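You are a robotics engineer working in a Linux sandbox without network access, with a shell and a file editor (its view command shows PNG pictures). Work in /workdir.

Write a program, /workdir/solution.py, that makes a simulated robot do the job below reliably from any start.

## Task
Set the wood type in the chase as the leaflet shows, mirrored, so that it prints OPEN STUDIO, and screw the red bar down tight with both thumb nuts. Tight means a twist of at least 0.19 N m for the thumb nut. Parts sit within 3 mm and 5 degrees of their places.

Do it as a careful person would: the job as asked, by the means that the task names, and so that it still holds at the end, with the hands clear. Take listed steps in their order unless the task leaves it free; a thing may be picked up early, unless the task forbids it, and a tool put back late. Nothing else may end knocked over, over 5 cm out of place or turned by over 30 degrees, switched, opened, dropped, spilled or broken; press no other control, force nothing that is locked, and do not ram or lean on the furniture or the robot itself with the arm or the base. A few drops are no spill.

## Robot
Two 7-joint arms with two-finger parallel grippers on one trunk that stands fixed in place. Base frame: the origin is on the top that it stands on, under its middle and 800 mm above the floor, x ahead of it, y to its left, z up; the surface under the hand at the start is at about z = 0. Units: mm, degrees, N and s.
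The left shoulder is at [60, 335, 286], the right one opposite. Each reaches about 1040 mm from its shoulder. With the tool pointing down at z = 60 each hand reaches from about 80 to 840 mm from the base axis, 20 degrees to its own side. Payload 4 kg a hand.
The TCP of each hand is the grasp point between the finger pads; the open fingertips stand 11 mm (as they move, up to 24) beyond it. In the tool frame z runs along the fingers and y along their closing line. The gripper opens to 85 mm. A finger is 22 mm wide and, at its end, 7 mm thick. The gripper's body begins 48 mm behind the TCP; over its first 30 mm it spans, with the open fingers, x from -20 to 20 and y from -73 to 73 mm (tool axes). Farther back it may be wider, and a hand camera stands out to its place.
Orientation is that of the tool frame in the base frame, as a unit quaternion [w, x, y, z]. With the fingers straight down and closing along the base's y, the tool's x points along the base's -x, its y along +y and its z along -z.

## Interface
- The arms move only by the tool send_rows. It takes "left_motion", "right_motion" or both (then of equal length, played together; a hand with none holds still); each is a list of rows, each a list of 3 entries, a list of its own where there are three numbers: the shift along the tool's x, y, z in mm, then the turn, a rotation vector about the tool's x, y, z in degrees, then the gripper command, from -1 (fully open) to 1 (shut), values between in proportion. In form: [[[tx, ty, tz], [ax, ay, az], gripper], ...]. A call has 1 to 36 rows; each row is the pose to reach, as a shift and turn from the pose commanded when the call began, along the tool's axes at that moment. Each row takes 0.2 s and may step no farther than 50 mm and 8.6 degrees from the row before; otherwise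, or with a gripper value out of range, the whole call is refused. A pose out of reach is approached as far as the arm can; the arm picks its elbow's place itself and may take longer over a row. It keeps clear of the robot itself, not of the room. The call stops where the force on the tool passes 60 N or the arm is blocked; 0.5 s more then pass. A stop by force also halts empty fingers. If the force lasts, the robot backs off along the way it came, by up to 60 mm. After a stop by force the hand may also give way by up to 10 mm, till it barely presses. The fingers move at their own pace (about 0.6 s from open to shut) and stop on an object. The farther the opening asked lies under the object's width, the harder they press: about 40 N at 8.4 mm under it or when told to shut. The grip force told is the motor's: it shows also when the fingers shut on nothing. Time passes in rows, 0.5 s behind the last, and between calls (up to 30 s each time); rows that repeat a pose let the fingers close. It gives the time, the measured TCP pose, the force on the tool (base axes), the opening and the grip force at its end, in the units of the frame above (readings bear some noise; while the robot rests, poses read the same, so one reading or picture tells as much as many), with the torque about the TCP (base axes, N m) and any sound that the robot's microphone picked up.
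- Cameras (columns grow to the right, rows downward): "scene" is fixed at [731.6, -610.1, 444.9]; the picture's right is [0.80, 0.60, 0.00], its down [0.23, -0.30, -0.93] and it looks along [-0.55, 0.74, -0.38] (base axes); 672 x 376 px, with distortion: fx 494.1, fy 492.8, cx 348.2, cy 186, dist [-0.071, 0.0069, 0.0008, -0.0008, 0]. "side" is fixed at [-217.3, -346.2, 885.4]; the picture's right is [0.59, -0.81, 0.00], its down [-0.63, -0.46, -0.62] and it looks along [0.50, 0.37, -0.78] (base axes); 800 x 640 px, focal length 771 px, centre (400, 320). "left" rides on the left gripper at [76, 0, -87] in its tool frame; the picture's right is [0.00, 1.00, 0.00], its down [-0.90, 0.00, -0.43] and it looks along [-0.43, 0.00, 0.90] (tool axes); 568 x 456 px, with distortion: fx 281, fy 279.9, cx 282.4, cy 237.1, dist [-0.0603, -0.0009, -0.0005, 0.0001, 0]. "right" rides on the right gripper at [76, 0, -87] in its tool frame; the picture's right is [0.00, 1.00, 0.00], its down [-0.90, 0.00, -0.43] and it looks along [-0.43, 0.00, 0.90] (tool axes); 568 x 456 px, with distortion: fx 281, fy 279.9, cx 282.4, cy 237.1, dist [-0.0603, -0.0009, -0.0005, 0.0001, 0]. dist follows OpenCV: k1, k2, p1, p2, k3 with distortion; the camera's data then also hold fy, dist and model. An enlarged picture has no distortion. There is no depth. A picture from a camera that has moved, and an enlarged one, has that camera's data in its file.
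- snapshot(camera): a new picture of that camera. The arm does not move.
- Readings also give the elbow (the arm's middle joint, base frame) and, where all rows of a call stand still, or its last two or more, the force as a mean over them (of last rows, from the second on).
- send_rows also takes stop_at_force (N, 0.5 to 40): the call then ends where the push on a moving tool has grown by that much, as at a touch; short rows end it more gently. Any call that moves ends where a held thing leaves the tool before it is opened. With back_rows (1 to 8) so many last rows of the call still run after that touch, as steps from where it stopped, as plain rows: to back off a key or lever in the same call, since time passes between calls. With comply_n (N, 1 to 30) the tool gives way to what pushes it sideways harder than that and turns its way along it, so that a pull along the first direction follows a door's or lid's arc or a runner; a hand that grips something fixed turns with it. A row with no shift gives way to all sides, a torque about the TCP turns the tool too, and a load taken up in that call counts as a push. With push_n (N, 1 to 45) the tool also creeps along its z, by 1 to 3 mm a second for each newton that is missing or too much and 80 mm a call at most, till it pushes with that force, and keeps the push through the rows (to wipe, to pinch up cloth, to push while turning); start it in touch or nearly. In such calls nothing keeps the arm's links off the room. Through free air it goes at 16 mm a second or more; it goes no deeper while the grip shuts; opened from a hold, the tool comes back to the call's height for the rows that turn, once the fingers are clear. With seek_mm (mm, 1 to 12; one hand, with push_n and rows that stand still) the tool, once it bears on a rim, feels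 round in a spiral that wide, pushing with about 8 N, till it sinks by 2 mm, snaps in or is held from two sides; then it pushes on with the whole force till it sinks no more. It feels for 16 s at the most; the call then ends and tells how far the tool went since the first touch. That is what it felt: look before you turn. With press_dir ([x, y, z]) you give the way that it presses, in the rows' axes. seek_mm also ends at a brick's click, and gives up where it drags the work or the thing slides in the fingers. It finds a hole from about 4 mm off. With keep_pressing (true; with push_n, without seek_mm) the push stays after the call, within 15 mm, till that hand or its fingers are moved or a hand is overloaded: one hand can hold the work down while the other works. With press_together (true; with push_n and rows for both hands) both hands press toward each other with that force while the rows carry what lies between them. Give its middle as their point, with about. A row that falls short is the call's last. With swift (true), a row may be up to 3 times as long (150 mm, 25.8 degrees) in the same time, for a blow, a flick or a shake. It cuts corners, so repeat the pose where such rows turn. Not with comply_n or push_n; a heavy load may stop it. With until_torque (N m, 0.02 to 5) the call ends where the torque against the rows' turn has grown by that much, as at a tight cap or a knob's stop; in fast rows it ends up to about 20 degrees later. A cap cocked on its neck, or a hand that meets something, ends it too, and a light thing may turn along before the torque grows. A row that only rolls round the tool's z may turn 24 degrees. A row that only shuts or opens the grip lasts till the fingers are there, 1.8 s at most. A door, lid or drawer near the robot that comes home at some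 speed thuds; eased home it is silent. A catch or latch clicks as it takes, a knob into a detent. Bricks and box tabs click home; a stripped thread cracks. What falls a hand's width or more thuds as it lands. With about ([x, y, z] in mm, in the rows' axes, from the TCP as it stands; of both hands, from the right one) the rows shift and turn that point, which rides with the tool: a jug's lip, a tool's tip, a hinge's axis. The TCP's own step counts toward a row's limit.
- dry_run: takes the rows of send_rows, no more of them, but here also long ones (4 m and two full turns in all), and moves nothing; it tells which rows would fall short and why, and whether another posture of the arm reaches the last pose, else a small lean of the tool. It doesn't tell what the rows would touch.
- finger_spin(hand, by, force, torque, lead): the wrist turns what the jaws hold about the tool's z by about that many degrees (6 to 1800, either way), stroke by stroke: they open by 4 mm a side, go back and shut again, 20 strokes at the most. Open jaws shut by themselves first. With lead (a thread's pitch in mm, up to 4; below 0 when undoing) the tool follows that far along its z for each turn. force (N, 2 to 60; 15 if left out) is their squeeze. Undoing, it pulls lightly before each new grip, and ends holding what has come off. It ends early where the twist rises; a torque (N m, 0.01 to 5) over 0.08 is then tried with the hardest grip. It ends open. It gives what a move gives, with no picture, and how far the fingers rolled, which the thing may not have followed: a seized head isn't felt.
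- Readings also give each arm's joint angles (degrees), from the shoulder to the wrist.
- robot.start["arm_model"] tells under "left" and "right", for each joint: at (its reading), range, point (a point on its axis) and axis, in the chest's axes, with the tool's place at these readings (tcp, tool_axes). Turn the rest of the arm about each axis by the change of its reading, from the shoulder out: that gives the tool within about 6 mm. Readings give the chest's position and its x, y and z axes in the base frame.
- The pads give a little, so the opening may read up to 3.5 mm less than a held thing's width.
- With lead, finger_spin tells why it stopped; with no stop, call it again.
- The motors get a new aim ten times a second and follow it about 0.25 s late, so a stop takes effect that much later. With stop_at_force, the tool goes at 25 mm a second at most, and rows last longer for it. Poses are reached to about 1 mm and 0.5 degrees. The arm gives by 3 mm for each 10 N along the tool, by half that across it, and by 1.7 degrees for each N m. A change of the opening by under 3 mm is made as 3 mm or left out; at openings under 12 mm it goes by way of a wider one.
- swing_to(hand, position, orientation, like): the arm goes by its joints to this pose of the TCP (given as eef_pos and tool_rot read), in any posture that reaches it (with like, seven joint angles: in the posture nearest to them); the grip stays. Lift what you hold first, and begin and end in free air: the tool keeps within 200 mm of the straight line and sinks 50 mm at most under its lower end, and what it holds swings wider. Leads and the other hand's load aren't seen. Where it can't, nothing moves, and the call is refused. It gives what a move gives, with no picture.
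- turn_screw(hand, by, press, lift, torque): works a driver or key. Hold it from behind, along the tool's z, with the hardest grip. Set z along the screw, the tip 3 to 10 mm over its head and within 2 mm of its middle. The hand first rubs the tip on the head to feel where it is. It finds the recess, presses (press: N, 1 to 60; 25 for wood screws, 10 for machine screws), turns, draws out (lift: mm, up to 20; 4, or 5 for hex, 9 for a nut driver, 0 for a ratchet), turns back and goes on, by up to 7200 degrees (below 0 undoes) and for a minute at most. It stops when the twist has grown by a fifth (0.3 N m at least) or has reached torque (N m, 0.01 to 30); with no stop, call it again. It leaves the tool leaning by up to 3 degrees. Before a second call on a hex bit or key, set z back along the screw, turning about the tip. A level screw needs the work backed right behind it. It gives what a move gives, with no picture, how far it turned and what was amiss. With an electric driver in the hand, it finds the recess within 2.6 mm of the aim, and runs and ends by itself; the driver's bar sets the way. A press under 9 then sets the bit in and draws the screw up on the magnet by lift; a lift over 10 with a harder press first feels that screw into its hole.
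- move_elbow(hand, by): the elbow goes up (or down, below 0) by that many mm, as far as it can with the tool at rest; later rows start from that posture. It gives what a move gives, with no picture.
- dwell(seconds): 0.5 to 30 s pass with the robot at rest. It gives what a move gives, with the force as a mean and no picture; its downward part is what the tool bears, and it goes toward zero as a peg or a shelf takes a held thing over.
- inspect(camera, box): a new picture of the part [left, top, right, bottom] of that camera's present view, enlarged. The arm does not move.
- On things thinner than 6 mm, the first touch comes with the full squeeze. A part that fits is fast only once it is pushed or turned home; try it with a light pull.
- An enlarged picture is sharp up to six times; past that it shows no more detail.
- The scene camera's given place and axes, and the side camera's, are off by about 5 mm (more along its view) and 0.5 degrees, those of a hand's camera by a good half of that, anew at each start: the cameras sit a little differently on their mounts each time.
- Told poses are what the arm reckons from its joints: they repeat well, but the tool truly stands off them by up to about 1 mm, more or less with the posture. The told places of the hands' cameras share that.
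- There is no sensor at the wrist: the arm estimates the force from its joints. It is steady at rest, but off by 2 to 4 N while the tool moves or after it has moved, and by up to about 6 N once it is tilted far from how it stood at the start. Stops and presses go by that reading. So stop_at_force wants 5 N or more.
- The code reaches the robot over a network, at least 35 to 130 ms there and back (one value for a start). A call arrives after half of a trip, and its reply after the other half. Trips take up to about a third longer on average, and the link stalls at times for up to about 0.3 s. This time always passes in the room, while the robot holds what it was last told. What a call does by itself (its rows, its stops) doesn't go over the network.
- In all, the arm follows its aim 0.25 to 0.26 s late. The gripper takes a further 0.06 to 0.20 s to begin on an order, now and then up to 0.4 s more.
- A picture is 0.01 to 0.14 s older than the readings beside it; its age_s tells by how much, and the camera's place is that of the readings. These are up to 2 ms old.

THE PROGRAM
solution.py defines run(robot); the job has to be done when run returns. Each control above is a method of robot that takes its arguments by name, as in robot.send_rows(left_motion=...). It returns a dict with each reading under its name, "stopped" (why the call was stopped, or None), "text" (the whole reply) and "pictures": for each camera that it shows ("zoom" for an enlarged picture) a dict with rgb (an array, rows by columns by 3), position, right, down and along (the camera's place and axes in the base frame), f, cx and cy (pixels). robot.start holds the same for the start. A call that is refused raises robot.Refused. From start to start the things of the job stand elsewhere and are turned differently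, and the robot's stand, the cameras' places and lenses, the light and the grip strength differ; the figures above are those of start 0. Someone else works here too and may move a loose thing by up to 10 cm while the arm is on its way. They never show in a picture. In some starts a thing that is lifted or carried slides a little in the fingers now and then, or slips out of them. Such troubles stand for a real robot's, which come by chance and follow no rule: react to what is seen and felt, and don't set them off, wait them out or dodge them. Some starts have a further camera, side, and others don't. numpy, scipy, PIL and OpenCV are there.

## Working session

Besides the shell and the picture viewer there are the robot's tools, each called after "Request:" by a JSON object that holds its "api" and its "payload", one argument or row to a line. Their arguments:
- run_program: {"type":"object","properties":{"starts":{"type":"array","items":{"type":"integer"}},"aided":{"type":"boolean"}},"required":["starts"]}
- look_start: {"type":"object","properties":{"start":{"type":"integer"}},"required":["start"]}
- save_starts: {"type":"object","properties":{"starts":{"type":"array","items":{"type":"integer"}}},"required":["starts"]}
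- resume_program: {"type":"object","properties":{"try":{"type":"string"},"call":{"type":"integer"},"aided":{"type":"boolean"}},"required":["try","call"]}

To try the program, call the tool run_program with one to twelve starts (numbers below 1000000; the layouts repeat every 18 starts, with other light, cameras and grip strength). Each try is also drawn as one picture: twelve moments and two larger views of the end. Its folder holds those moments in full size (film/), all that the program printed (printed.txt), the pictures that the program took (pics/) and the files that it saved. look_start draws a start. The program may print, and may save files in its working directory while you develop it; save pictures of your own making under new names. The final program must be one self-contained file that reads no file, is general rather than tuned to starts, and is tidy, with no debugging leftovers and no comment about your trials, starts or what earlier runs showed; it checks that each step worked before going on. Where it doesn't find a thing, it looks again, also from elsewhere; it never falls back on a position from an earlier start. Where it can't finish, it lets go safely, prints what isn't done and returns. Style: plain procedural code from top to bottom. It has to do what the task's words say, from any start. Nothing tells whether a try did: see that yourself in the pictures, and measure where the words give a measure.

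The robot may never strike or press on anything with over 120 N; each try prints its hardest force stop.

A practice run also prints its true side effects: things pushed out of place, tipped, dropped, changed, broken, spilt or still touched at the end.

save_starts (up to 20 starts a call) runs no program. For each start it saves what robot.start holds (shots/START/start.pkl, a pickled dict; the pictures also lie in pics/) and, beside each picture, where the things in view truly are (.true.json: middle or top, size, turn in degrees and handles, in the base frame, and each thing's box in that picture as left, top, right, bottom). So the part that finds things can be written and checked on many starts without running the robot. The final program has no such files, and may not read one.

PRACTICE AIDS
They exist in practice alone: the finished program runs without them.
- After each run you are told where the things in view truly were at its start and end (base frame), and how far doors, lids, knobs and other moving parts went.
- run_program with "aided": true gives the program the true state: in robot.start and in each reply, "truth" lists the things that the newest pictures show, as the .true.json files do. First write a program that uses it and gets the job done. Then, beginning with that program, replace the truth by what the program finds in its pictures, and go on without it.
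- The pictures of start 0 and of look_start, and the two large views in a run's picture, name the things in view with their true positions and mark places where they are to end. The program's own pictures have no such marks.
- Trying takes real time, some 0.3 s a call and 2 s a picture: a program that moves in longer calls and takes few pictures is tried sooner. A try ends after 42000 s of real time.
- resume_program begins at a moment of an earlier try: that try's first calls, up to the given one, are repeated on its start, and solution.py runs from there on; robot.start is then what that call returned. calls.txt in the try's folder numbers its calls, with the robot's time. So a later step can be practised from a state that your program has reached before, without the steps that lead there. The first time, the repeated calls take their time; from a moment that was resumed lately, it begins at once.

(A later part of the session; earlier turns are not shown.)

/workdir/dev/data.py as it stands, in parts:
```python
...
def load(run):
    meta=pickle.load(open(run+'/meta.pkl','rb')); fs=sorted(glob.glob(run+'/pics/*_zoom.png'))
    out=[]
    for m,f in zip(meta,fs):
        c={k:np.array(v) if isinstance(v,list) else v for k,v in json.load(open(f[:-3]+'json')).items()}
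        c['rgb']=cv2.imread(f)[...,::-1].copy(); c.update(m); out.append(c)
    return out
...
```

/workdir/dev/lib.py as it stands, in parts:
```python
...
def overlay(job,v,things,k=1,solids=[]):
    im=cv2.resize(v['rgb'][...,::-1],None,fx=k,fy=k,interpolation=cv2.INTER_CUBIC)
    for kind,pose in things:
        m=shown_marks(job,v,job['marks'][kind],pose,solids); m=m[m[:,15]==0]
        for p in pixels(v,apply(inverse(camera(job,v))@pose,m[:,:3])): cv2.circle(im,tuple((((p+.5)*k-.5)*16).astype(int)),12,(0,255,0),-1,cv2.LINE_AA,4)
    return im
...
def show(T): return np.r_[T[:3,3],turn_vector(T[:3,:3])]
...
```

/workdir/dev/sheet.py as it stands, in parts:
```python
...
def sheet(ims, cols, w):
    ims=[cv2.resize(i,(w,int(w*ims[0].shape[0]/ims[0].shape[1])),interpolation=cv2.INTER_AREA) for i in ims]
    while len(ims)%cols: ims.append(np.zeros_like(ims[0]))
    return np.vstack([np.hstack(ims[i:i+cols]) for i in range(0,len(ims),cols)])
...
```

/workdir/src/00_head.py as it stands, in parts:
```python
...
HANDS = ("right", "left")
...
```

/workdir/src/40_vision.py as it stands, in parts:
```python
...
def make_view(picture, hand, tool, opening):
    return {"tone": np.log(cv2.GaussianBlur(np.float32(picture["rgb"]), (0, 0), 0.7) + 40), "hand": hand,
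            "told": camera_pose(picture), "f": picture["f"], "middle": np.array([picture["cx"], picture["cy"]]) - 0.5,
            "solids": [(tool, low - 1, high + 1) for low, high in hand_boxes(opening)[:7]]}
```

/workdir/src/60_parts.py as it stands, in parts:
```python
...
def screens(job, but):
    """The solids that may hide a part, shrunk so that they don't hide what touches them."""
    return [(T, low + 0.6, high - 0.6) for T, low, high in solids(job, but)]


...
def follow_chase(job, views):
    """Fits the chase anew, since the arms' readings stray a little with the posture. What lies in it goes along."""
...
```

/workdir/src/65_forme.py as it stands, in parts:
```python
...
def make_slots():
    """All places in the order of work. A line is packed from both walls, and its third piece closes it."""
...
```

```bash
cd /workdir; grep -v "^right_\|^left_\|^chest\|found\|recheck" runs/017_start7/printed.txt | cut -c1-190 | sed -e 's/the force on the tool changed by as much as was asked.*\[\] F/F/' | head -170
```

```text
[108 #57] calibrate 41 [-1.29 -0.09  2.7  -0.3   0.34  0.57  3.18  3.62 -5.77 -0.25 -0.25  0.17] 0.35
[108 #57] chase [304.39  50.36  12.     0.     0.    -0.06]
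[108 #57] spacer step 1 [ 452.22 -148.35   15.36]
[148 #59]    recognise spacer as spacer 0.85 0.85 [-0.02  0.15  0.33  0.   -0.    0.09] 0
[148 #59]    plan spacer final 0.0 6
[152 #60]    reach spacer right 0.9 [-0.36 -0.04  0.   -0.   -0.   -0.12] 38.0
[165 #60]    gripped 22.0 22.0 [-0.6, -0.8, -0.6]
[168 #61]    load [0.93 0.73] [-0.29  0.38 -0.03  0.   -0.05  0.01]
[168 #61]    chase [ 0.15 -0.27  0.    0.    0.   -0.03]
[177 #61]    landing spacer True 0.18 [ 45.75 -72.55  12.98  -0.13  -0.05 -90.15] [-1.2, -2.4, 1.0]
[181 #61] spacer step 2 [350.39 -24.13  20.12]
[184 #63]    misfit [-1.21 -0.06 -0.  ] 0.19
[184 #63] spacer step 3 [350.23 -24.16  20.  ]
[188 #65]    misfit [-0.45  0.14 -0.  ] 0.22
[188 #65] O step 1 [247.19 260.65  20.5 ]
[193 #67]    recognise O as O 0.83 0.81 [  -0.07    0.01   -0.11    0.     -0.   -179.84] 0
[193 #67]    plan O final 0.0 3
[196 #68]    reach O right 0.88 [ 0.06 -0.36 -0.   -0.   -0.   -0.12] 58.0
[209 #68]    gripped 42.0 42.5 [-1.5, -1.7, -0.1]
[214 #69]    load [0.71 0.68] [-0.26 -1.19 -0.06  0.    0.02 -0.32]
[214 #69]    chase [-0.02 -0.11  0.    0.    0.    0.05]
[223 #69]    landing O True 0.09 [ 45.96 -44.19  14.24   0.14   0.14 -89.74] [-1.7, -1.7, -0.3]
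[227 #69] O step 2 [350.32   3.39  23.62]
[230 #71]    misfit [-0.57  0.12 -0.  ] 0.77
[230 #71] spacer step 1 [ 138.86 -275.31    6.2 ]
[243 #73]    recognise spacer as spacer 0.87 0.87 [-0.    0.02 -0.02  0.03  0.09  0.  ] 0
[243 #73]    plan spacer final 1.2 1
[250 #74]    reach spacer left 0.9 [ 1.85  0.02  0.   -0.   -0.   -0.5 ] 58.0
[263 #74]    gripped 42.0 42.5 [-0.1, -0.1, 0.9]
[270 #75]    load [0.84 0.53] [-0.78  0.45  0.12 -0.    0.05 -0.05]
[270 #75]    chase [ 0.16 -0.21  0.    0.    0.    0.15]
[278 #75]    landing spacer True 0.77 [ 45.83  72.54  15.73   0.    -0.33 -89.63] [-0.3, 2.0, 2.1]
[283 #75] spacer step 2 [351.25 122.72  20.1 ]
[289 #77]    misfit [-0.07  0.04  0.  ] 0.72
[289 #77] N step 1 [ 431.76 -239.22   20.5 ]
[300 #79]    recognise N as N 0.86 0.85 [  -0.01   -0.02    0.04    0.     -0.   -179.96] 0
[300 #79]    plan N final 0.0 6
[303 #80]    reach N right 0.7 [-0.18  0.09 -0.    0.   -0.    0.64] 58
[316 #80]    gripped 42 42.5 [0.0, -0.7, 0.2]
[320 #81]    load [0.69 0.66] [-0.56 -1.   -0.02 -0.    0.02 -0.  ]
[320 #81]    chase [-0.51  0.01  0.    0.    0.    0.04]
[329 #81]    landing N True 0.69 [45.74 44.12 14.5   0.15  0.24 89.91] [-1.4, 0.1, 1.1]
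[334 #81] N step 2 [351.3   96.23  23.59]
[337 #83]    misfit [-0.26 -0.45 -0.  ] 0.44
[337 #83] E step 1 [245.99 195.67  20.5 ]
[351 #85]    recognise E as E 0.87 0.87 [0. 0. 0. 0. 0. 0.] 0
[351 #85]    plan E final 0.7 1
[365 #86]    reach E right 0.63 [ 1.14  0.05 -0.    0.   -0.   -0.27] 58.0
[378 #86]    gripped 42.0 42.5 [-1.4, -0.9, -0.6]
[382 #87]    load [0.75 0.49] [-0.65 -1.28  0.05  0.    0.01 -0.33]
[382 #87]    chase [-0.25 -0.02  0.    0.    0.    0.  ]
[390 #87]    landing E True 0.25 [ 45.97  14.54  14.13   0.13   0.14 -89.75] [-0.8, -0.7, 0.7]
[395 #87] E step 2 [351.01  66.71  23.65]
[398 #89]    misfit [ 0.27 -0.13 -0.  ] 0.24
[398 #89] P step 1 [ 359.28 -250.04   20.5 ]
[403 #91]    recognise P as P 0.84 0.84 [0.01 0.01 0.01 0.   0.   0.03] 0
[403 #91]    plan P final 0.0 3
[408 #92]    reach P right 0.89 [ 0.74 -0.43 -0.    0.   -0.    0.02] 58.0
[421 #92]    gripped 42.0 42.5 [-1.5, 1.2, -0.9]
[426 #93]    load [0.77 0.72] [ 0.08 -1.   -0.04  0.   -0.06  0.12]
[426 #93]    chase [ 0.12  0.04  0.    0.    0.   -0.01]
[435 #93]    landing P True 0.6 [ 46.02 -11.94  14.6    0.33  -0.3  -90.18] [-1.3, 0.0, 0.1]
[439 #93] P step 2 [351.47  37.24  23.58]
[442 #95]    misfit [ 0.12 -0.5  -0.  ] 0.36
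[442 #95] strip step 1 [433.89  49.37  17.  ]
[446 #97]    recognise strip as strip 0.9 0.9 [0. 0. 0. 0. 0. 0.] 0
[446 #97]    plan strip final 0.0 4
[449 #98]    reach strip right 0.94 [-0.44  0.28 -0.    0.    0.   -0.07] 29.0
[462 #98]    gripped 13.0 12.8 [-0.9, -0.1, -0.6]
[465 #99]    load [0.83 0.86] [-0.33 -0.74  8.96  0.    4.04 -0.08]
[465 #99]    chase [-0.02  0.1   0.    0.    0.   -0.07]
[474 #99]    landing strip True 0.47 [ -9.6    0.02   8.89   0.05   0.02 107.75] [-2.0, 1.7, 0.9]
[478 #99] strip step 2 [303.75  51.33  20.25]
[482 #101]    misfit [-19.69  -0.4    0.  ] 0.95
[496 #101]    pushed strip [ 1.   -0.01  0.  ] 19.69 0.68 [-1.3, 0.4, -0.6]
[499 #101] strip step 3 [323.95  50.39  20.  ]
[502 #103]    misfit [-0.12 -0.63 -0.  ] 0.32
[502 #103] S step 1 [ 186.85 -201.65   14.98]
[521 #106]    recognise S as S 0.84 0.84 [0. 0. 0. 0. 0. 0.] 15
[521 #106]    plan S staged 3.8 2
[533 #107]    reach S left 0.92 [ 0.23  0.11 -0.03  0.   -0.05 -0.18] 37.0
[546 #107]    gripped 29.0 29.2 [-1.4, 0.7, 1.9]
[552 #108]    load [0.85 0.82] [-0.    0.8  -0.   -0.    0.   -0.55]
[560 #108]    landing S False 0.24 [ -52.68 -150.66    9.24    0.41   -0.13  -89.43] [-1.1, -0.1, 1.2]
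[563 #108] S step 2 [250.14 -99.82  20.67]
[566 #110]    recognise S as S 0.91 0.91 [0. 0. 0. 0. 0. 0.] 0
[566 #110]    plan S final 0.0 7
[570 #111]    reach S left 0.91 [ 0.29  0.02 -0.   -0.    0.   -0.21] 45.0
[583 #111]    gripped 29.0 28.8 [-0.1, 2.5, -0.3]
[586 #112]    load [0.81 0.74] [-0.37  0.7   0.05  0.    0.16 -0.08]
[586 #112]    chase [-0.07  0.67  0.    0.    0.   -0.12]
[595 #112]    landing S True 0.67 [ -9.19 -68.91  13.63  -0.12   0.12 -90.08] [0.1, 0.9, 0.4]
[599 #112] S step 3 [295.51 -18.91  23.61]
[602 #114]    misfit [ 0.86  0.26 -0.  ] 0.58
[602 #114] strip step 4 [323.71  51.04  20.  ]
[606 #116]    recognise strip as strip 0.92 0.59 [ 0.78 -2.04 -0.47  0.   -0.   -0.13] 0
[606 #116] spacer step 4 [353.55 -22.22  20.  ]
[610 #118] T step 1 [330.99 260.46  20.5 ]
[615 #120]    recognise T as T 0.87 0.87 [0. 0. 0. 0. 0. 0.] 0
[615 #120]    plan T final 0.0 3
[618 #121]    reach T left 0.88 [ 0.15 -0.29 -0.    0.   -0.   -0.13] 58.0
[632 #121]    gripped 42.0 42.5 [0.4, 1.2, 0.7]
[636 #122]    load [0.92 0.7 ] [ 0.35 -0.64 -0.01 -0.   -0.2   0.08]
[636 #122]    chase [ 0.82 -0.18  0.    0.    0.    0.17]
[644 #122]    landing T True 0.54 [ -9.16 -40.43  17.99  -0.1   -0.35 -90.01] [0.3, 1.5, 2.0]
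[648 #122] T step 2 [297.88   9.34  23.69]
[652 #124]    misfit [ 0.02  0.02 -0.  ] 0.02
[652 #124] spacer step 5 [355.6  -22.67  20.  ]
[655 #126] strip step 5 [327.01  51.56  20.  ]
[659 #128] O step 1 [247.19 324.49  20.5 ]
[674 #130]    recognise O as O 0.9 0.9 [-0.03 -0.02 -0.33 -0.    0.   -0.09] 0
[674 #130]    plan O final 0.0 3
[677 #131]    reach O right 0.89 [-0.28  0.64  0.   -0.    0.   -0.22] 58
[690 #131]    gripped 42 42.5 [-1.8, 1.0, -0.3]
[695 #132]    load [0.66 0.64] [-0.05 -0.9   0.04 -0.   -0.06  0.18]
[695 #132]    chase [-0.13 -0.26  0.    0.    0.    0.12]
[703 #132]    landing O True 0.99 [-8.86 66.29 17.53 -0.05 -0.21 90.34] [-2.1, 0.2, 0.1]
[708 #132] O step 2 [296.45 117.54  23.74]
[718 #134]    misfit [-0.2  -0.87 -0.  ] 0.21
[718 #134] I step 1 [331.28 196.65  20.5 ]
[722 #136]    recognise I as I 0.87 0.87 [  0.01   0.01  -0.04   0.     0.   179.98] 0
[722 #136]    plan I final 1.4 7
[728 #137]    reach I left 0.86 [ 0.29  0.08 -0.    0.    0.    0.05] 58.0
[742 #137]    gripped 42.0 42.5 [1.2, 2.3, 1.2]
[745 #138]    load [0.82 0.58] [-0.62  0.54  0.03  0.   -0.1  -0.06]
[745 #138]    chase [-0.19 -0.25  0.    0.    0.    0.02]
[754 #138]    landing I True 0.54 [ -9.47  42.47  18.53  -0.05  -0.05 -90.49] [0.0, 1.0, 0.4]
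[757 #138] I step 2 [297.15  96.14  23.57]
[761 #140]    misfit [-0.51 -0.4   0.  ] 0.65
[761 #140] D step 1 [ 279.65 -189.     20.5 ]
[770 #142]    recognise D as D 0.82 0.82 [ 0.01  0.01  0.11  0.    0.   -0.02] 0
[770 #142]    plan D final 0.0 4
[774 #143]    reach D right 0.84 [ 0.74 -0.53 -0.    0.    0.   -0.12] 58.0
[787 #143]    gripped 42.0 42.5 [-2.6, 1.7, -0.2]
[792 #144]    load [0.72 0.7 ] [ 0.16 -1.    0.15 -0.   -0.08  0.09]
[792 #144]    chase [-0.38 -0.02  0.    0.    0.   -0.01]
[800 #144]    landing D True 0.99 [-10.01  20.34  18.53  -0.19   0.06 -89.99] [-2.7, 0.5, -0.7]
[804 #144] D step 2 [296.48  72.17  23.69]
[808 #146]    misfit [-0.92 -1.87 -0.  ] 0.13
[821 #146]    pushed D [ 1. -0.  0.] 0.92 2.07 [-6.0, -0.3, 0.6]
[823 #146] N step 3 [352.05  98.56  23.5 ]
[835 #148] I step 3 [296.71  94.61  23.5 ]
[839 #150]    recognise I as I 0.85 0.62 [-1.7   0.19  0.19 -0.    0.   -0.62] 0
[839 #150] D step 3 [297.95  72.72  23.5 ]
[843 #152]    misfit [ 0.   -0.28 -0.  ] 0.16
[843 #152] T step 3 [296.45   7.85  23.5 ]
[846 #154] U step 1 [ 385.19 -101.67   20.5 ]
[860 #156]    recognise U as U 0.84 0.83 [ 0.01 -0.33  0.12 -0.17  0.01 -0.21] 0
[860 #156]    plan U final 0.0 4
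[865 #157]    reach U right 0.93 [ 0.89 -0.65 -0.    0.   -0.    0.02] 58.0
[878 #157]    gripped 42.0 42.5 [-2.1, 0.6, -1.8]
[883 #158]    load [0.76 0.65] [ 0.64 -0.8   0.03 -0.   -0.01  0.12]
[883 #158]    chase [-0.12 -0.15  0.    0.    0.    0.02]
[891 #158]    landing U True 0.51 [ -9.64 -11.86  18.75   0.12   0.24 -89.9 ] [-3.2, -1.7, 0.5]
[895 #158] U step 2 [296.81  40.42  23.65]
[899 #160]    misfit [-0.68 -0.59 -0.  ] 0.41
[899 #160] bar step 1 [416.88 262.99  13.5 ]
[911 #162]    recognise bar as bar 0.94 0.94 [0. 0. 0. 0. 0. 0.] 0
[911 #162]    plan bar final 0.0 3
[913 #163]    reach bar left 0.94 [ 0.19  0.13 -0.   -0.   -0.    0.  ] 62.0
[922 #163]    gripped 46.0 46.1 [-0.2, 1.3, 1.3]
[927 #164]    load [0.92 0.89] [-0.31 -0.8   0.27 -0.   -0.23  0.06]
[927 #164]    chase [0.3  0.08 0.   0.   0.   0.1 ]
[935 #164]   send left stopped in row 11 (left hand): F [0.1, 0.5, 0.9] off 2
[935 #164]    landing bar True 2.5 [-53.65  -0.12  25.3    0.05   0.18 -89.61] [0.1, 0.5, 0.9]
[938 #165]    load [0.92 0.89] [-0.27 -0.01 -0.04 -0.   -0.13  0.08]
[938 #165]    chase [ 0.06 -0.02  0.    0.    0.    0.06]
[947 #165]    landing bar True 0.56 [-52.97   0.05  22.64   0.16  -0.22 -89.98] [1.4, 1.9, -0.4]
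[951 #165] bar step 2 [251.74  51.59  16.62]
[954 #167]    misfit [ 0.22  0.16 -0.  ] 0.12
```

View /workdir/runs/017_start7/film.png

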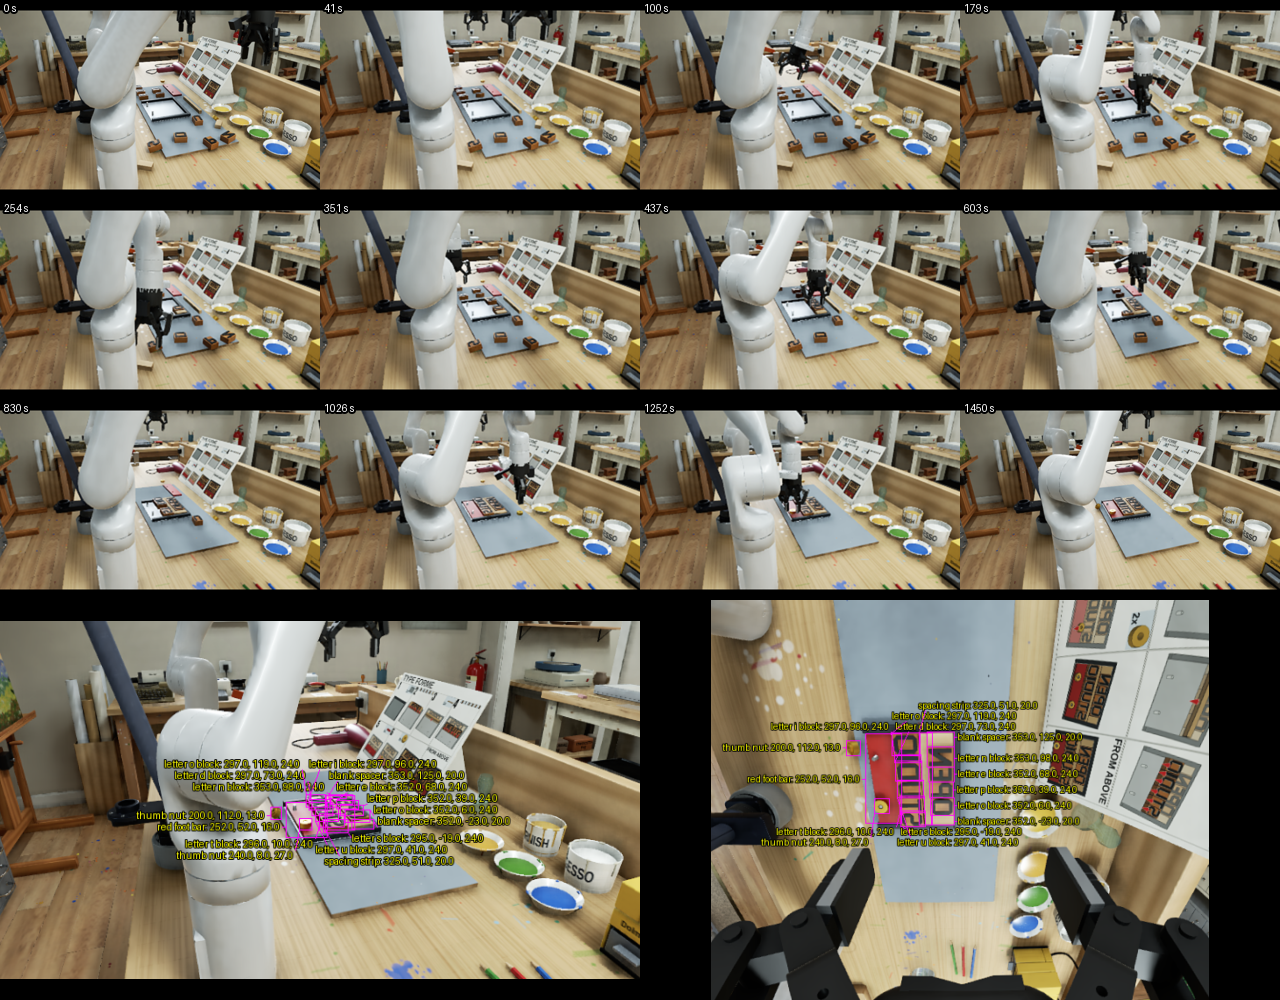

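```bash
cd /workdir && grep -v "^right_\|^left_\|^chest\|found" runs/017_start7/printed.txt | cut -c1-170 | sed -e 's/the force on the tool changed by as much as was asked.*\[\] F/F/' | awk '/bar step 2/{f=1} f' | head -75; grep recheck runs/017_start7/printed.txt | head -40 | cut -c1-100
```

```text
[951 #165] bar step 2 [251.74  51.59  16.62]
[954 #167]    recheck P 0.66 False [ 0.53 -0.26 -0.   -0.   -0.    1.18]
[954 #167]    recheck O 0.65 False [-0.09 -0.21 -0.   -0.    0.    1.5 ]
[954 #167]    recheck D 0.6 False [-0.35  0.19 -0.   -0.   -0.    0.11]
[954 #167]    recheck U 0.64 False [ 0.01 -0.07 -0.    0.    0.   -0.31]
[954 #167]    misfit [ 0.22  0.16 -0.  ] 0.12
[954 #167] O step 3 [353.27   4.75  23.5 ]
[958 #169]    recheck U 0.65 False [ 0.7   0.38 -0.    0.    0.   -0.41]
[958 #169] U step 3 [297.16  40.18  23.5 ]
[962 #171]    recheck U 0.67 False [-0.23 -0.16 -0.    0.    0.    0.47]
[962 #171]    recognise U as U 0.88 0.67 [-2.09 -0.07 -0.41  0.    0.    0.47] 0
[962 #171] nut step 1 [471.96 -91.34  10.55]
[975 #173]    recognise nut as nut 0.81 0.81 [0. 0. 0. 0. 0. 0.] 44
[975 #173]    plan nut staged 2.82 3
[988 #174]    reach nut right 0.76 [ 0.07 -0.01 -0.05  0.    0.    0.  ] 34
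[1001 #174]    gripped 26 25.9 [-2.8, -1.7, 1.6]
[1005 #175]    load [0.84 0.78] [-1.51 -0.09 -0.07 -0.   -0.06  0.01]
[1014 #175]    landing nut False 0.89 [ 123.96  -90.66    3.9    -0.18   -0.18 -179.94] [-1.7, 0.7, -0.6]
[1017 #175] nut step 2 [429.22 -39.64  15.54]
[1022 #177]    recheck nut 0.72 True [ 0.59  0.02 -0.04 -0.11  0.11 -2.75]
[1022 #177]    recognise nut as nut 0.78 0.72 [ -0.63  -0.46   0.28  -6.4    3.29 -71.83] 7
[1022 #177]    plan nut final 0.0 20
[1026 #178]    reach nut right 0.82 [-0.36  0.16  0.03 -0.03  0.18 -1.56] 34
[1038 #178]    gripped 26 24.5 [-0.6, 0.6, 0.3]
[1042 #179]    load [0.65 0.7 ] [-6.83  0.18  8.94  0.   -0.    0.01]
[1042 #179]    chase [-0.39 -0.38  0.    0.    0.    0.09]
[1045 #180]    load [0.74 0.71] [-0.12 -0.11  0.03  0.   -0.03  0.  ]
[1053 #180]    landing nut False 0.59 [124.19 -50.96   3.96   0.21   0.58  90.07] [-3.8, 0.2, -2.0]
[1056 #180] nut step 3 [429.18  -0.13  15.62]
[1060 #182]    recheck nut 0.34 False [ 0.25 -0.03 -0.12 -0.5  -0.23 -0.44]
[1060 #182]    recognise nut as nut 0.74 0.34 [  5.36   8.45  -0.5   -0.43   0.67 163.72] 0
[1060 #182]    plan nut final 0.0 21
[1064 #183]    reach nut right 0.79 [ 0.32 -0.1   0.    0.   -0.   -2.29] 42
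[1077 #183]    gripped 26 25.9 [-1.3, -1.0, -1.3]
[1080 #184]    load [0.6  0.56] [-0.49 -0.86 -0.02 -0.   -0.04 -0.03]
[1080 #184]    chase [-0.15 -0.22  0.    0.    0.   -0.06]
[1089 #184]    landing nut True 0.39 [ -64.79  -44.31   25.69   -0.26    0.12 -120.02] [-1.8, -0.5, -1.6]
[1153 #184]    spin None , 0.867, -0.004]
fingers rolled: 960.0
strokes: 6 -3.0
[1155 #184] nut step 4 [240.01   6.34  34.69]
[1157 #184]   no route right [ 240.5     6.2   101.1    89.65 -156.08    0.54] [ 274.36   72.25  129.69  142.56 -109.89    0.  ] [  72.8   27.4   14.8  115.9  -10.5   38.
[1157 #184]   no route right [ 240.5     6.2   101.1    89.65 -156.08    0.54] [ 177.65   46.8   129.69  142.56 -109.89    0.  ] [  72.8   27.4   14.8  115.9  -10.5   38.
[1173 #186]    misfit [-0.06 -0.16  5.44] 0.71
[1175 #187]    reach nut right 0.72 [-0.26 -0.12  0.    0.   -0.    2.85] 36
[1252 #187]    spin None 44, 0.896, 0.001]
fingers rolled: 1030.0
strokes: 6 -3.3
[1255 #187] nut step 5 [239.92   6.93  29.64]
[1257 #187]   no route right [240.3    8.2   96.   -79.72 160.87   0.18] [ 287.7    63.87  124.64   12.12 -179.59   -0.  ] [  77.9   28.3   21.8  116.8  -16.7   37.3 -172
[1257 #187]   no route right [240.3    8.2   96.   -79.72 160.87   0.18] [ 301.13  -35.23  124.64   12.12 -179.59   -0.  ] [  77.9   28.3   21.8  116.8  -16.7   37.3 -172
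[1271 #189]    misfit [-1.06  0.3   2.01] 0.51
[1273 #190]    reach nut right 0.66 [0.55 0.14 0.   0.   0.   2.3 ] 36
[1334 #190]    spin the twist at the wrist rose to the torque asked for ce: [-3.16, 0.15, -1.24]
fingers rolled: 413.0
strokes: 6
stopped: the twist at the wrist rose to the torque asked for -1.1
[1336 #190] S step 4 [293.48 -19.24  23.5 ]
[1339 #192]    recheck spacer 0.83 True [ 2.15 -0.23 -0.   -0.    0.   -1.92]
[1339 #192]    recheck nut 0.67 False [-0.06  0.53 -0.9   0.15  0.39  0.03]
[1339 #192]    misfit [-3.11  0.5  -0.  ] 1.16
[1339 #192] S step 5 [293.74 -18.86  23.5 ]
[1343 #194]    recheck nut 0.66 False [ 1.14 -0.22 -0.9   0.03  0.34  0.01]
[1343 #194] nut step 6 [238.06   8.5   28.41]
[1346 #196]    misfit [0.29 0.44 0.1 ] 0.21
[1346 #196] nut step 1 [423.16 438.66   6.5 ]
[1356 #198]    recheck nut 0.8 True [ 0.22 -0.47  0.    0.    0.   -2.62]
[1356 #198]    recognise nut as nut 0.8 0.8 [0. 0. 0. 0. 0. 0.] 0
[1356 #198]    plan nut final 0.0 11
[1360 #199]    reach nut left 0.8 [ 0.11  0.08  0.   -0.   -0.    2.53] 42
[1372 #199]    gripped 26 25.2 [-0.3, 1.5, 2.2]
[1377 #200]    load [0.72 0.66] [ 0.27 -0.81 -0.13 -0.   -0.12  0.01]
[1377 #200]    chase [-0.03  0.5   0.    0.    0.   -0.1 ]
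[1386 #200]   send left stopped in row 11 (left hand): F 
[1386 #200]    landing nut True 1.31 [-64.48  43.9   27.2   -0.02   0.06 150.28] [-1.6, 3.6, 3.1]
[148 #59]    recheck spacer 0.85 True [-0.06 -1.44  1.64  0.    0.   -0.22]
[337 #83]    recheck strip 0.87 True [-1.28  1.43  1.2  -4.34  0.1  -0.25]
[602 #114]    recheck strip 0.63 False [ 0.19 -0.49 -0.   -0.   -0.    0.48]
[602 #114]    recheck U 0.45 False [-0.01  0.25 -0.    0.   -0.   -0.32]
[606 #116]    recheck E 0.68 False [-0.34 -0.04 -0.   -0.   -0.   -0.48]
[606 #116]    recheck strip 0.68 False [ 0.67 -0.45 -0.   -0.   -0.   -0.6 ]
[606 #116]    recheck I 0.46 False [-0.47  1.1   0.    0.    0.    0.15]
[606 #116]    recheck U 0.66 False [-1.93  0.01 -0.   -0.    0.   -0.02]
[610 #118]    recheck U 0.47 False [-0.39  0.66 -0.   -0.    0.   -0.42]
[615 #120]    recheck I 0.44 False [ 0.08  0.53 -0.    0.   -0.   -0.46]
[652 #124]    recheck E 0.67 False [ 0.05  0.37 -0.   -0.   -0.    0.05]
[652 #124]    recheck strip 0.62 False [ 0.17  0.8   2.27 -0.62  0.02 -0.  ]
[808 #146]    recheck spacer 0.73 True [ 0.76 -2.34  0.    0.    0.    0.02]
[808 #146]    recheck O 0.6 False [-0.31  0.71  0.   -0.    0.   -0.46]
[808 #146]    recheck N 0.64 False [-0.64  0.04  0.    0.    0.    0.09]
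[808 #146]    recheck T 0.69 True [ 1.73 -1.25 -0.   -0.    0.    0.26]
[835 #148]    recheck I 0.6 False [ 0.54  0.32 -0.   -0.   -0.   -0.62]
[839 #150]    recheck I 0.63 False [ 0.25  0.21 -0.    0.   -0.   -0.94]
[843 #152]    recheck T 0.61 False [ 1.08  0.45 -0.   -0.   -0.    0.05]
[954 #167]    recheck P 0.66 False [ 0.53 -0.26 -0.   -0.   -0.    1.18]
[954 #167]    recheck O 0.65 False [-0.09 -0.21 -0.   -0.    0.    1.5 ]
[954 #167]    recheck D 0.6 False [-0.35  0.19 -0.   -0.   -0.    0.11]
[954 #167]    recheck U 0.64 False [ 0.01 -0.07 -0.    0.    0.   -0.31]
[958 #169]    recheck U 0.65 False [ 0.7   0.38 -0.    0.    0.   -0.41]
[962 #171]    recheck U 0.67 False [-0.23 -0.16 -0.    0.    0.    0.47]
[1022 #177]    recheck nut 0.72 True [ 0.59  0.02 -0.04 -0.11  0.11 -2.75]
[1060 #182]    recheck nut 0.34 False [ 0.25 -0.03 -0.12 -0.5  -0.23 -0.44]
[1339 #192]    recheck spacer 0.83 True [ 2.15 -0.23 -0.   -0.    0.   -1.92]
[1339 #192]    recheck nut 0.67 False [-0.06  0.53 -0.9   0.15  0.39  0.03]
[1343 #194]    recheck nut 0.66 False [ 1.14 -0.22 -0.9   0.03  0.34  0.01]
[1356 #198]    recheck nut 0.8 True [ 0.22 -0.47  0.    0.    0.   -2.62]
[1414 #202]    recheck O 0.79 True [0.47 0.03 1.95 0.94 0.18 0.27]
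[1414 #202]    recheck U 0.89 True [-0.81  1.95 -0.   -0.    0.    0.47]
[1414 #202]    recheck nut 0.09 False [ 0.6  -0.28  0.72  0.12  0.11  0.  ]
[1418 #204]    recheck O 0.86 True [ 0.53 -0.95 -1.93 -0.94 -0.18 -0.11]
```

```bash
cd /workdir && grep "no route" runs/017_start7/printed.txt | cut -c100-220; cat dev/data.py dev/sheet.py; ls runs/017_start7; ls runs/017_start7/pics | head -4; ls runs/017_start7/pics | wc -l; du -sh runs; df -h /workdir | tail -1
```

```text
9.69  142.56 -109.89    0.  ] [  72.8   27.4   14.8  115.9  -10.5   38.2 -171.4]
9.69  142.56 -109.89    0.  ] [  72.8   27.4   14.8  115.9  -10.5   38.2 -171.4]
 12.12 -179.59   -0.  ] [  77.9   28.3   21.8  116.8  -16.7   37.3 -172.4]
 12.12 -179.59   -0.  ] [  77.9   28.3   21.8  116.8  -16.7   37.3 -172.4]
import cv2,numpy as np,pickle,glob,json
def load(run):
    meta=pickle.load(open(run+'/meta.pkl','rb')); fs=sorted(glob.glob(run+'/pics/*_zoom.png'))
    out=[]
    for m,f in zip(meta,fs):
        c={k:np.array(v) if isinstance(v,list) else v for k,v in json.load(open(f[:-3]+'json')).items()}
        c['rgb']=cv2.imread(f)[...,::-1].copy(); c.update(m); out.append(c)
    return out
def truth(s):
    th={}
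    for f in glob.glob(f'shots/{s%18}/pics/*.true.json'):
        for t in json.load(open(f))['things']: th[(t['name'],tuple(t['centre']))]=t
    return list(th.values())
import sys; sys.path.insert(0,'dev')
from data import *
def sheet(ims, cols, w):
    ims=[cv2.resize(i,(w,int(w*ims[0].shape[0]/ims[0].shape[1])),interpolation=cv2.INTER_AREA) for i in ims]
    while len(ims)%cols: ims.append(np.zeros_like(ims[0]))
    return np.vstack([np.hstack(ims[i:i+cols]) for i in range(0,len(ims),cols)])
if __name__=='__main__':
    vs=load(sys.argv[1]); cv2.imwrite('tmp/a.png',sheet([v['rgb'][...,::-1] for v in vs if v['tag']==sys.argv[2]],4,480))
    print([(v['tag'],v['rgb'].shape,round(v['f'])) for v in vs[:5]+vs[24:27]])
calls.txt
film
film.png
meta.pkl
pics
printed.txt
solution.py
000_left.json
000_left.png
000_right.json
000_right.png
480
1.3G	runs
/dev/vda        252G  2.8G   79G   4% /
```

```bash
cd /workdir && grep -o "^def [a-z_]*" solution.py | sort | uniq -d; grep -n "^def use" -A6 solution.py; grep -n "JOINT_LIMITS" solution.py; grep -n "125[0-9]\.\|126[0-9]\." runs/017_start7/calls.txt | head -12 | cut -c1-150
```

```text
def photograph
def route
def send
363:def use(job, hand):
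364-    """Gets ready to work with a hand: parks the other, and this one too if its arm is badly bent."""
365-    park(job, HANDS[hand == HANDS[0]])
366-    if not comfortable(joint_angles(job, hand)):
367-        park(job, hand)
368-
369-
17:JOINT_LIMITS = np.array([160, 110, 75, 144, 130, 112, 165])
141:    return (angles is not None and (np.abs(angles) <= JOINT_LIMITS - spare * np.array([1, 0, 1, 0.1, 1, 0.5, 1])).all()
767:767 1252.2 s finger_spin
768:768 1253.2 s send_rows
769:769 1254.9 s send_rows
770:770 1256.8 s move_elbow
771:771 1263.5 s send_rows
772:772 1269.0 s send_rows
773:773 1269.1 s inspect
```

```bash
cd /workdir && cat >> dev/lib.py <<'E'
_META={}
def at(run,idx):
    """job as it was at picture idx[-1], and these views (indices from 0)"""
    if run not in _META: _META[run]=pickle.load(open(run+'/meta.pkl','rb')),sorted(glob.glob(run+'/pics/*_zoom.png'))
    meta,fs=_META[run]; last=meta[idx[-1]]; s=int(run.split('start')[1])
    start=pickle.load(open('/workdir/shots/%d/start.pkl'%(s%18),'rb'))
    class R: pass
    R.start=start
    job=dict(marks=_MARKS,mounts=last['mounts'],chase=last['chase'],parts=[dict(p) for p in last['parts']],false=[],failed=[],held=last['held'] and dict(last['held']),robot=R,reading=dict(start),room=last.get('room',np.zeros((0,3))),slots=make_slots())
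    q=Rotation.from_matrix(last['tool'][:3,:3]).as_quat(); h=last['hand']
    job['reading'].update({h+'_eef_pos':last['tool'][:3,3],h+'_tool_rot':[q[3],*q[:3]],h+'_finger_gap':last['opening'],**{a+'_joint angles':last['q'][a] for a in HANDS}})
    views=[]
    for i in idx:
        p={k:np.array(v) if isinstance(v,list) else v for k,v in json.load(open(fs[i][:-3]+'json')).items()}; p['rgb']=cv2.imread(fs[i])[...,::-1].copy(); m=meta[i]
        v=make_view(p,m['hand'],m['tool'],m['opening']); v.update(rgb=p['rgb'],tool=m['tool'],tag=m['tag']); views.append(v)
    return job,views
E
cat > /tmp/d.py <<'E'
exec(open('/workdir/dev/lib.py').read())
run='runs/017_start7'; ims=[]
for idx in ([112,113],[122,123],[190,191]):
    job,vs=at(run,idx); b=job['chase']; follow_chase(job,vs); print(show(b),show(job['chase']))
    for v in vs: ims.append(overlay(job,v,[('chase',job['chase'])],1,screens(job,None)))
cv2.imwrite('/tmp/a.png',sheet(ims,2,568))
E
python3 /tmp/d.py
```

```text
[303.5   51.24  12.     0.     0.    -0.41] [303.5   51.79  12.     0.     0.    -0.35]
[305.    51.76  12.     0.     0.    -0.07] [305.34  51.63  12.     0.     0.    -0.1 ]
[304.89  50.78  12.     0.     0.    -0.16] [304.43  51.12  12.     0.     0.    -0.07]
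```

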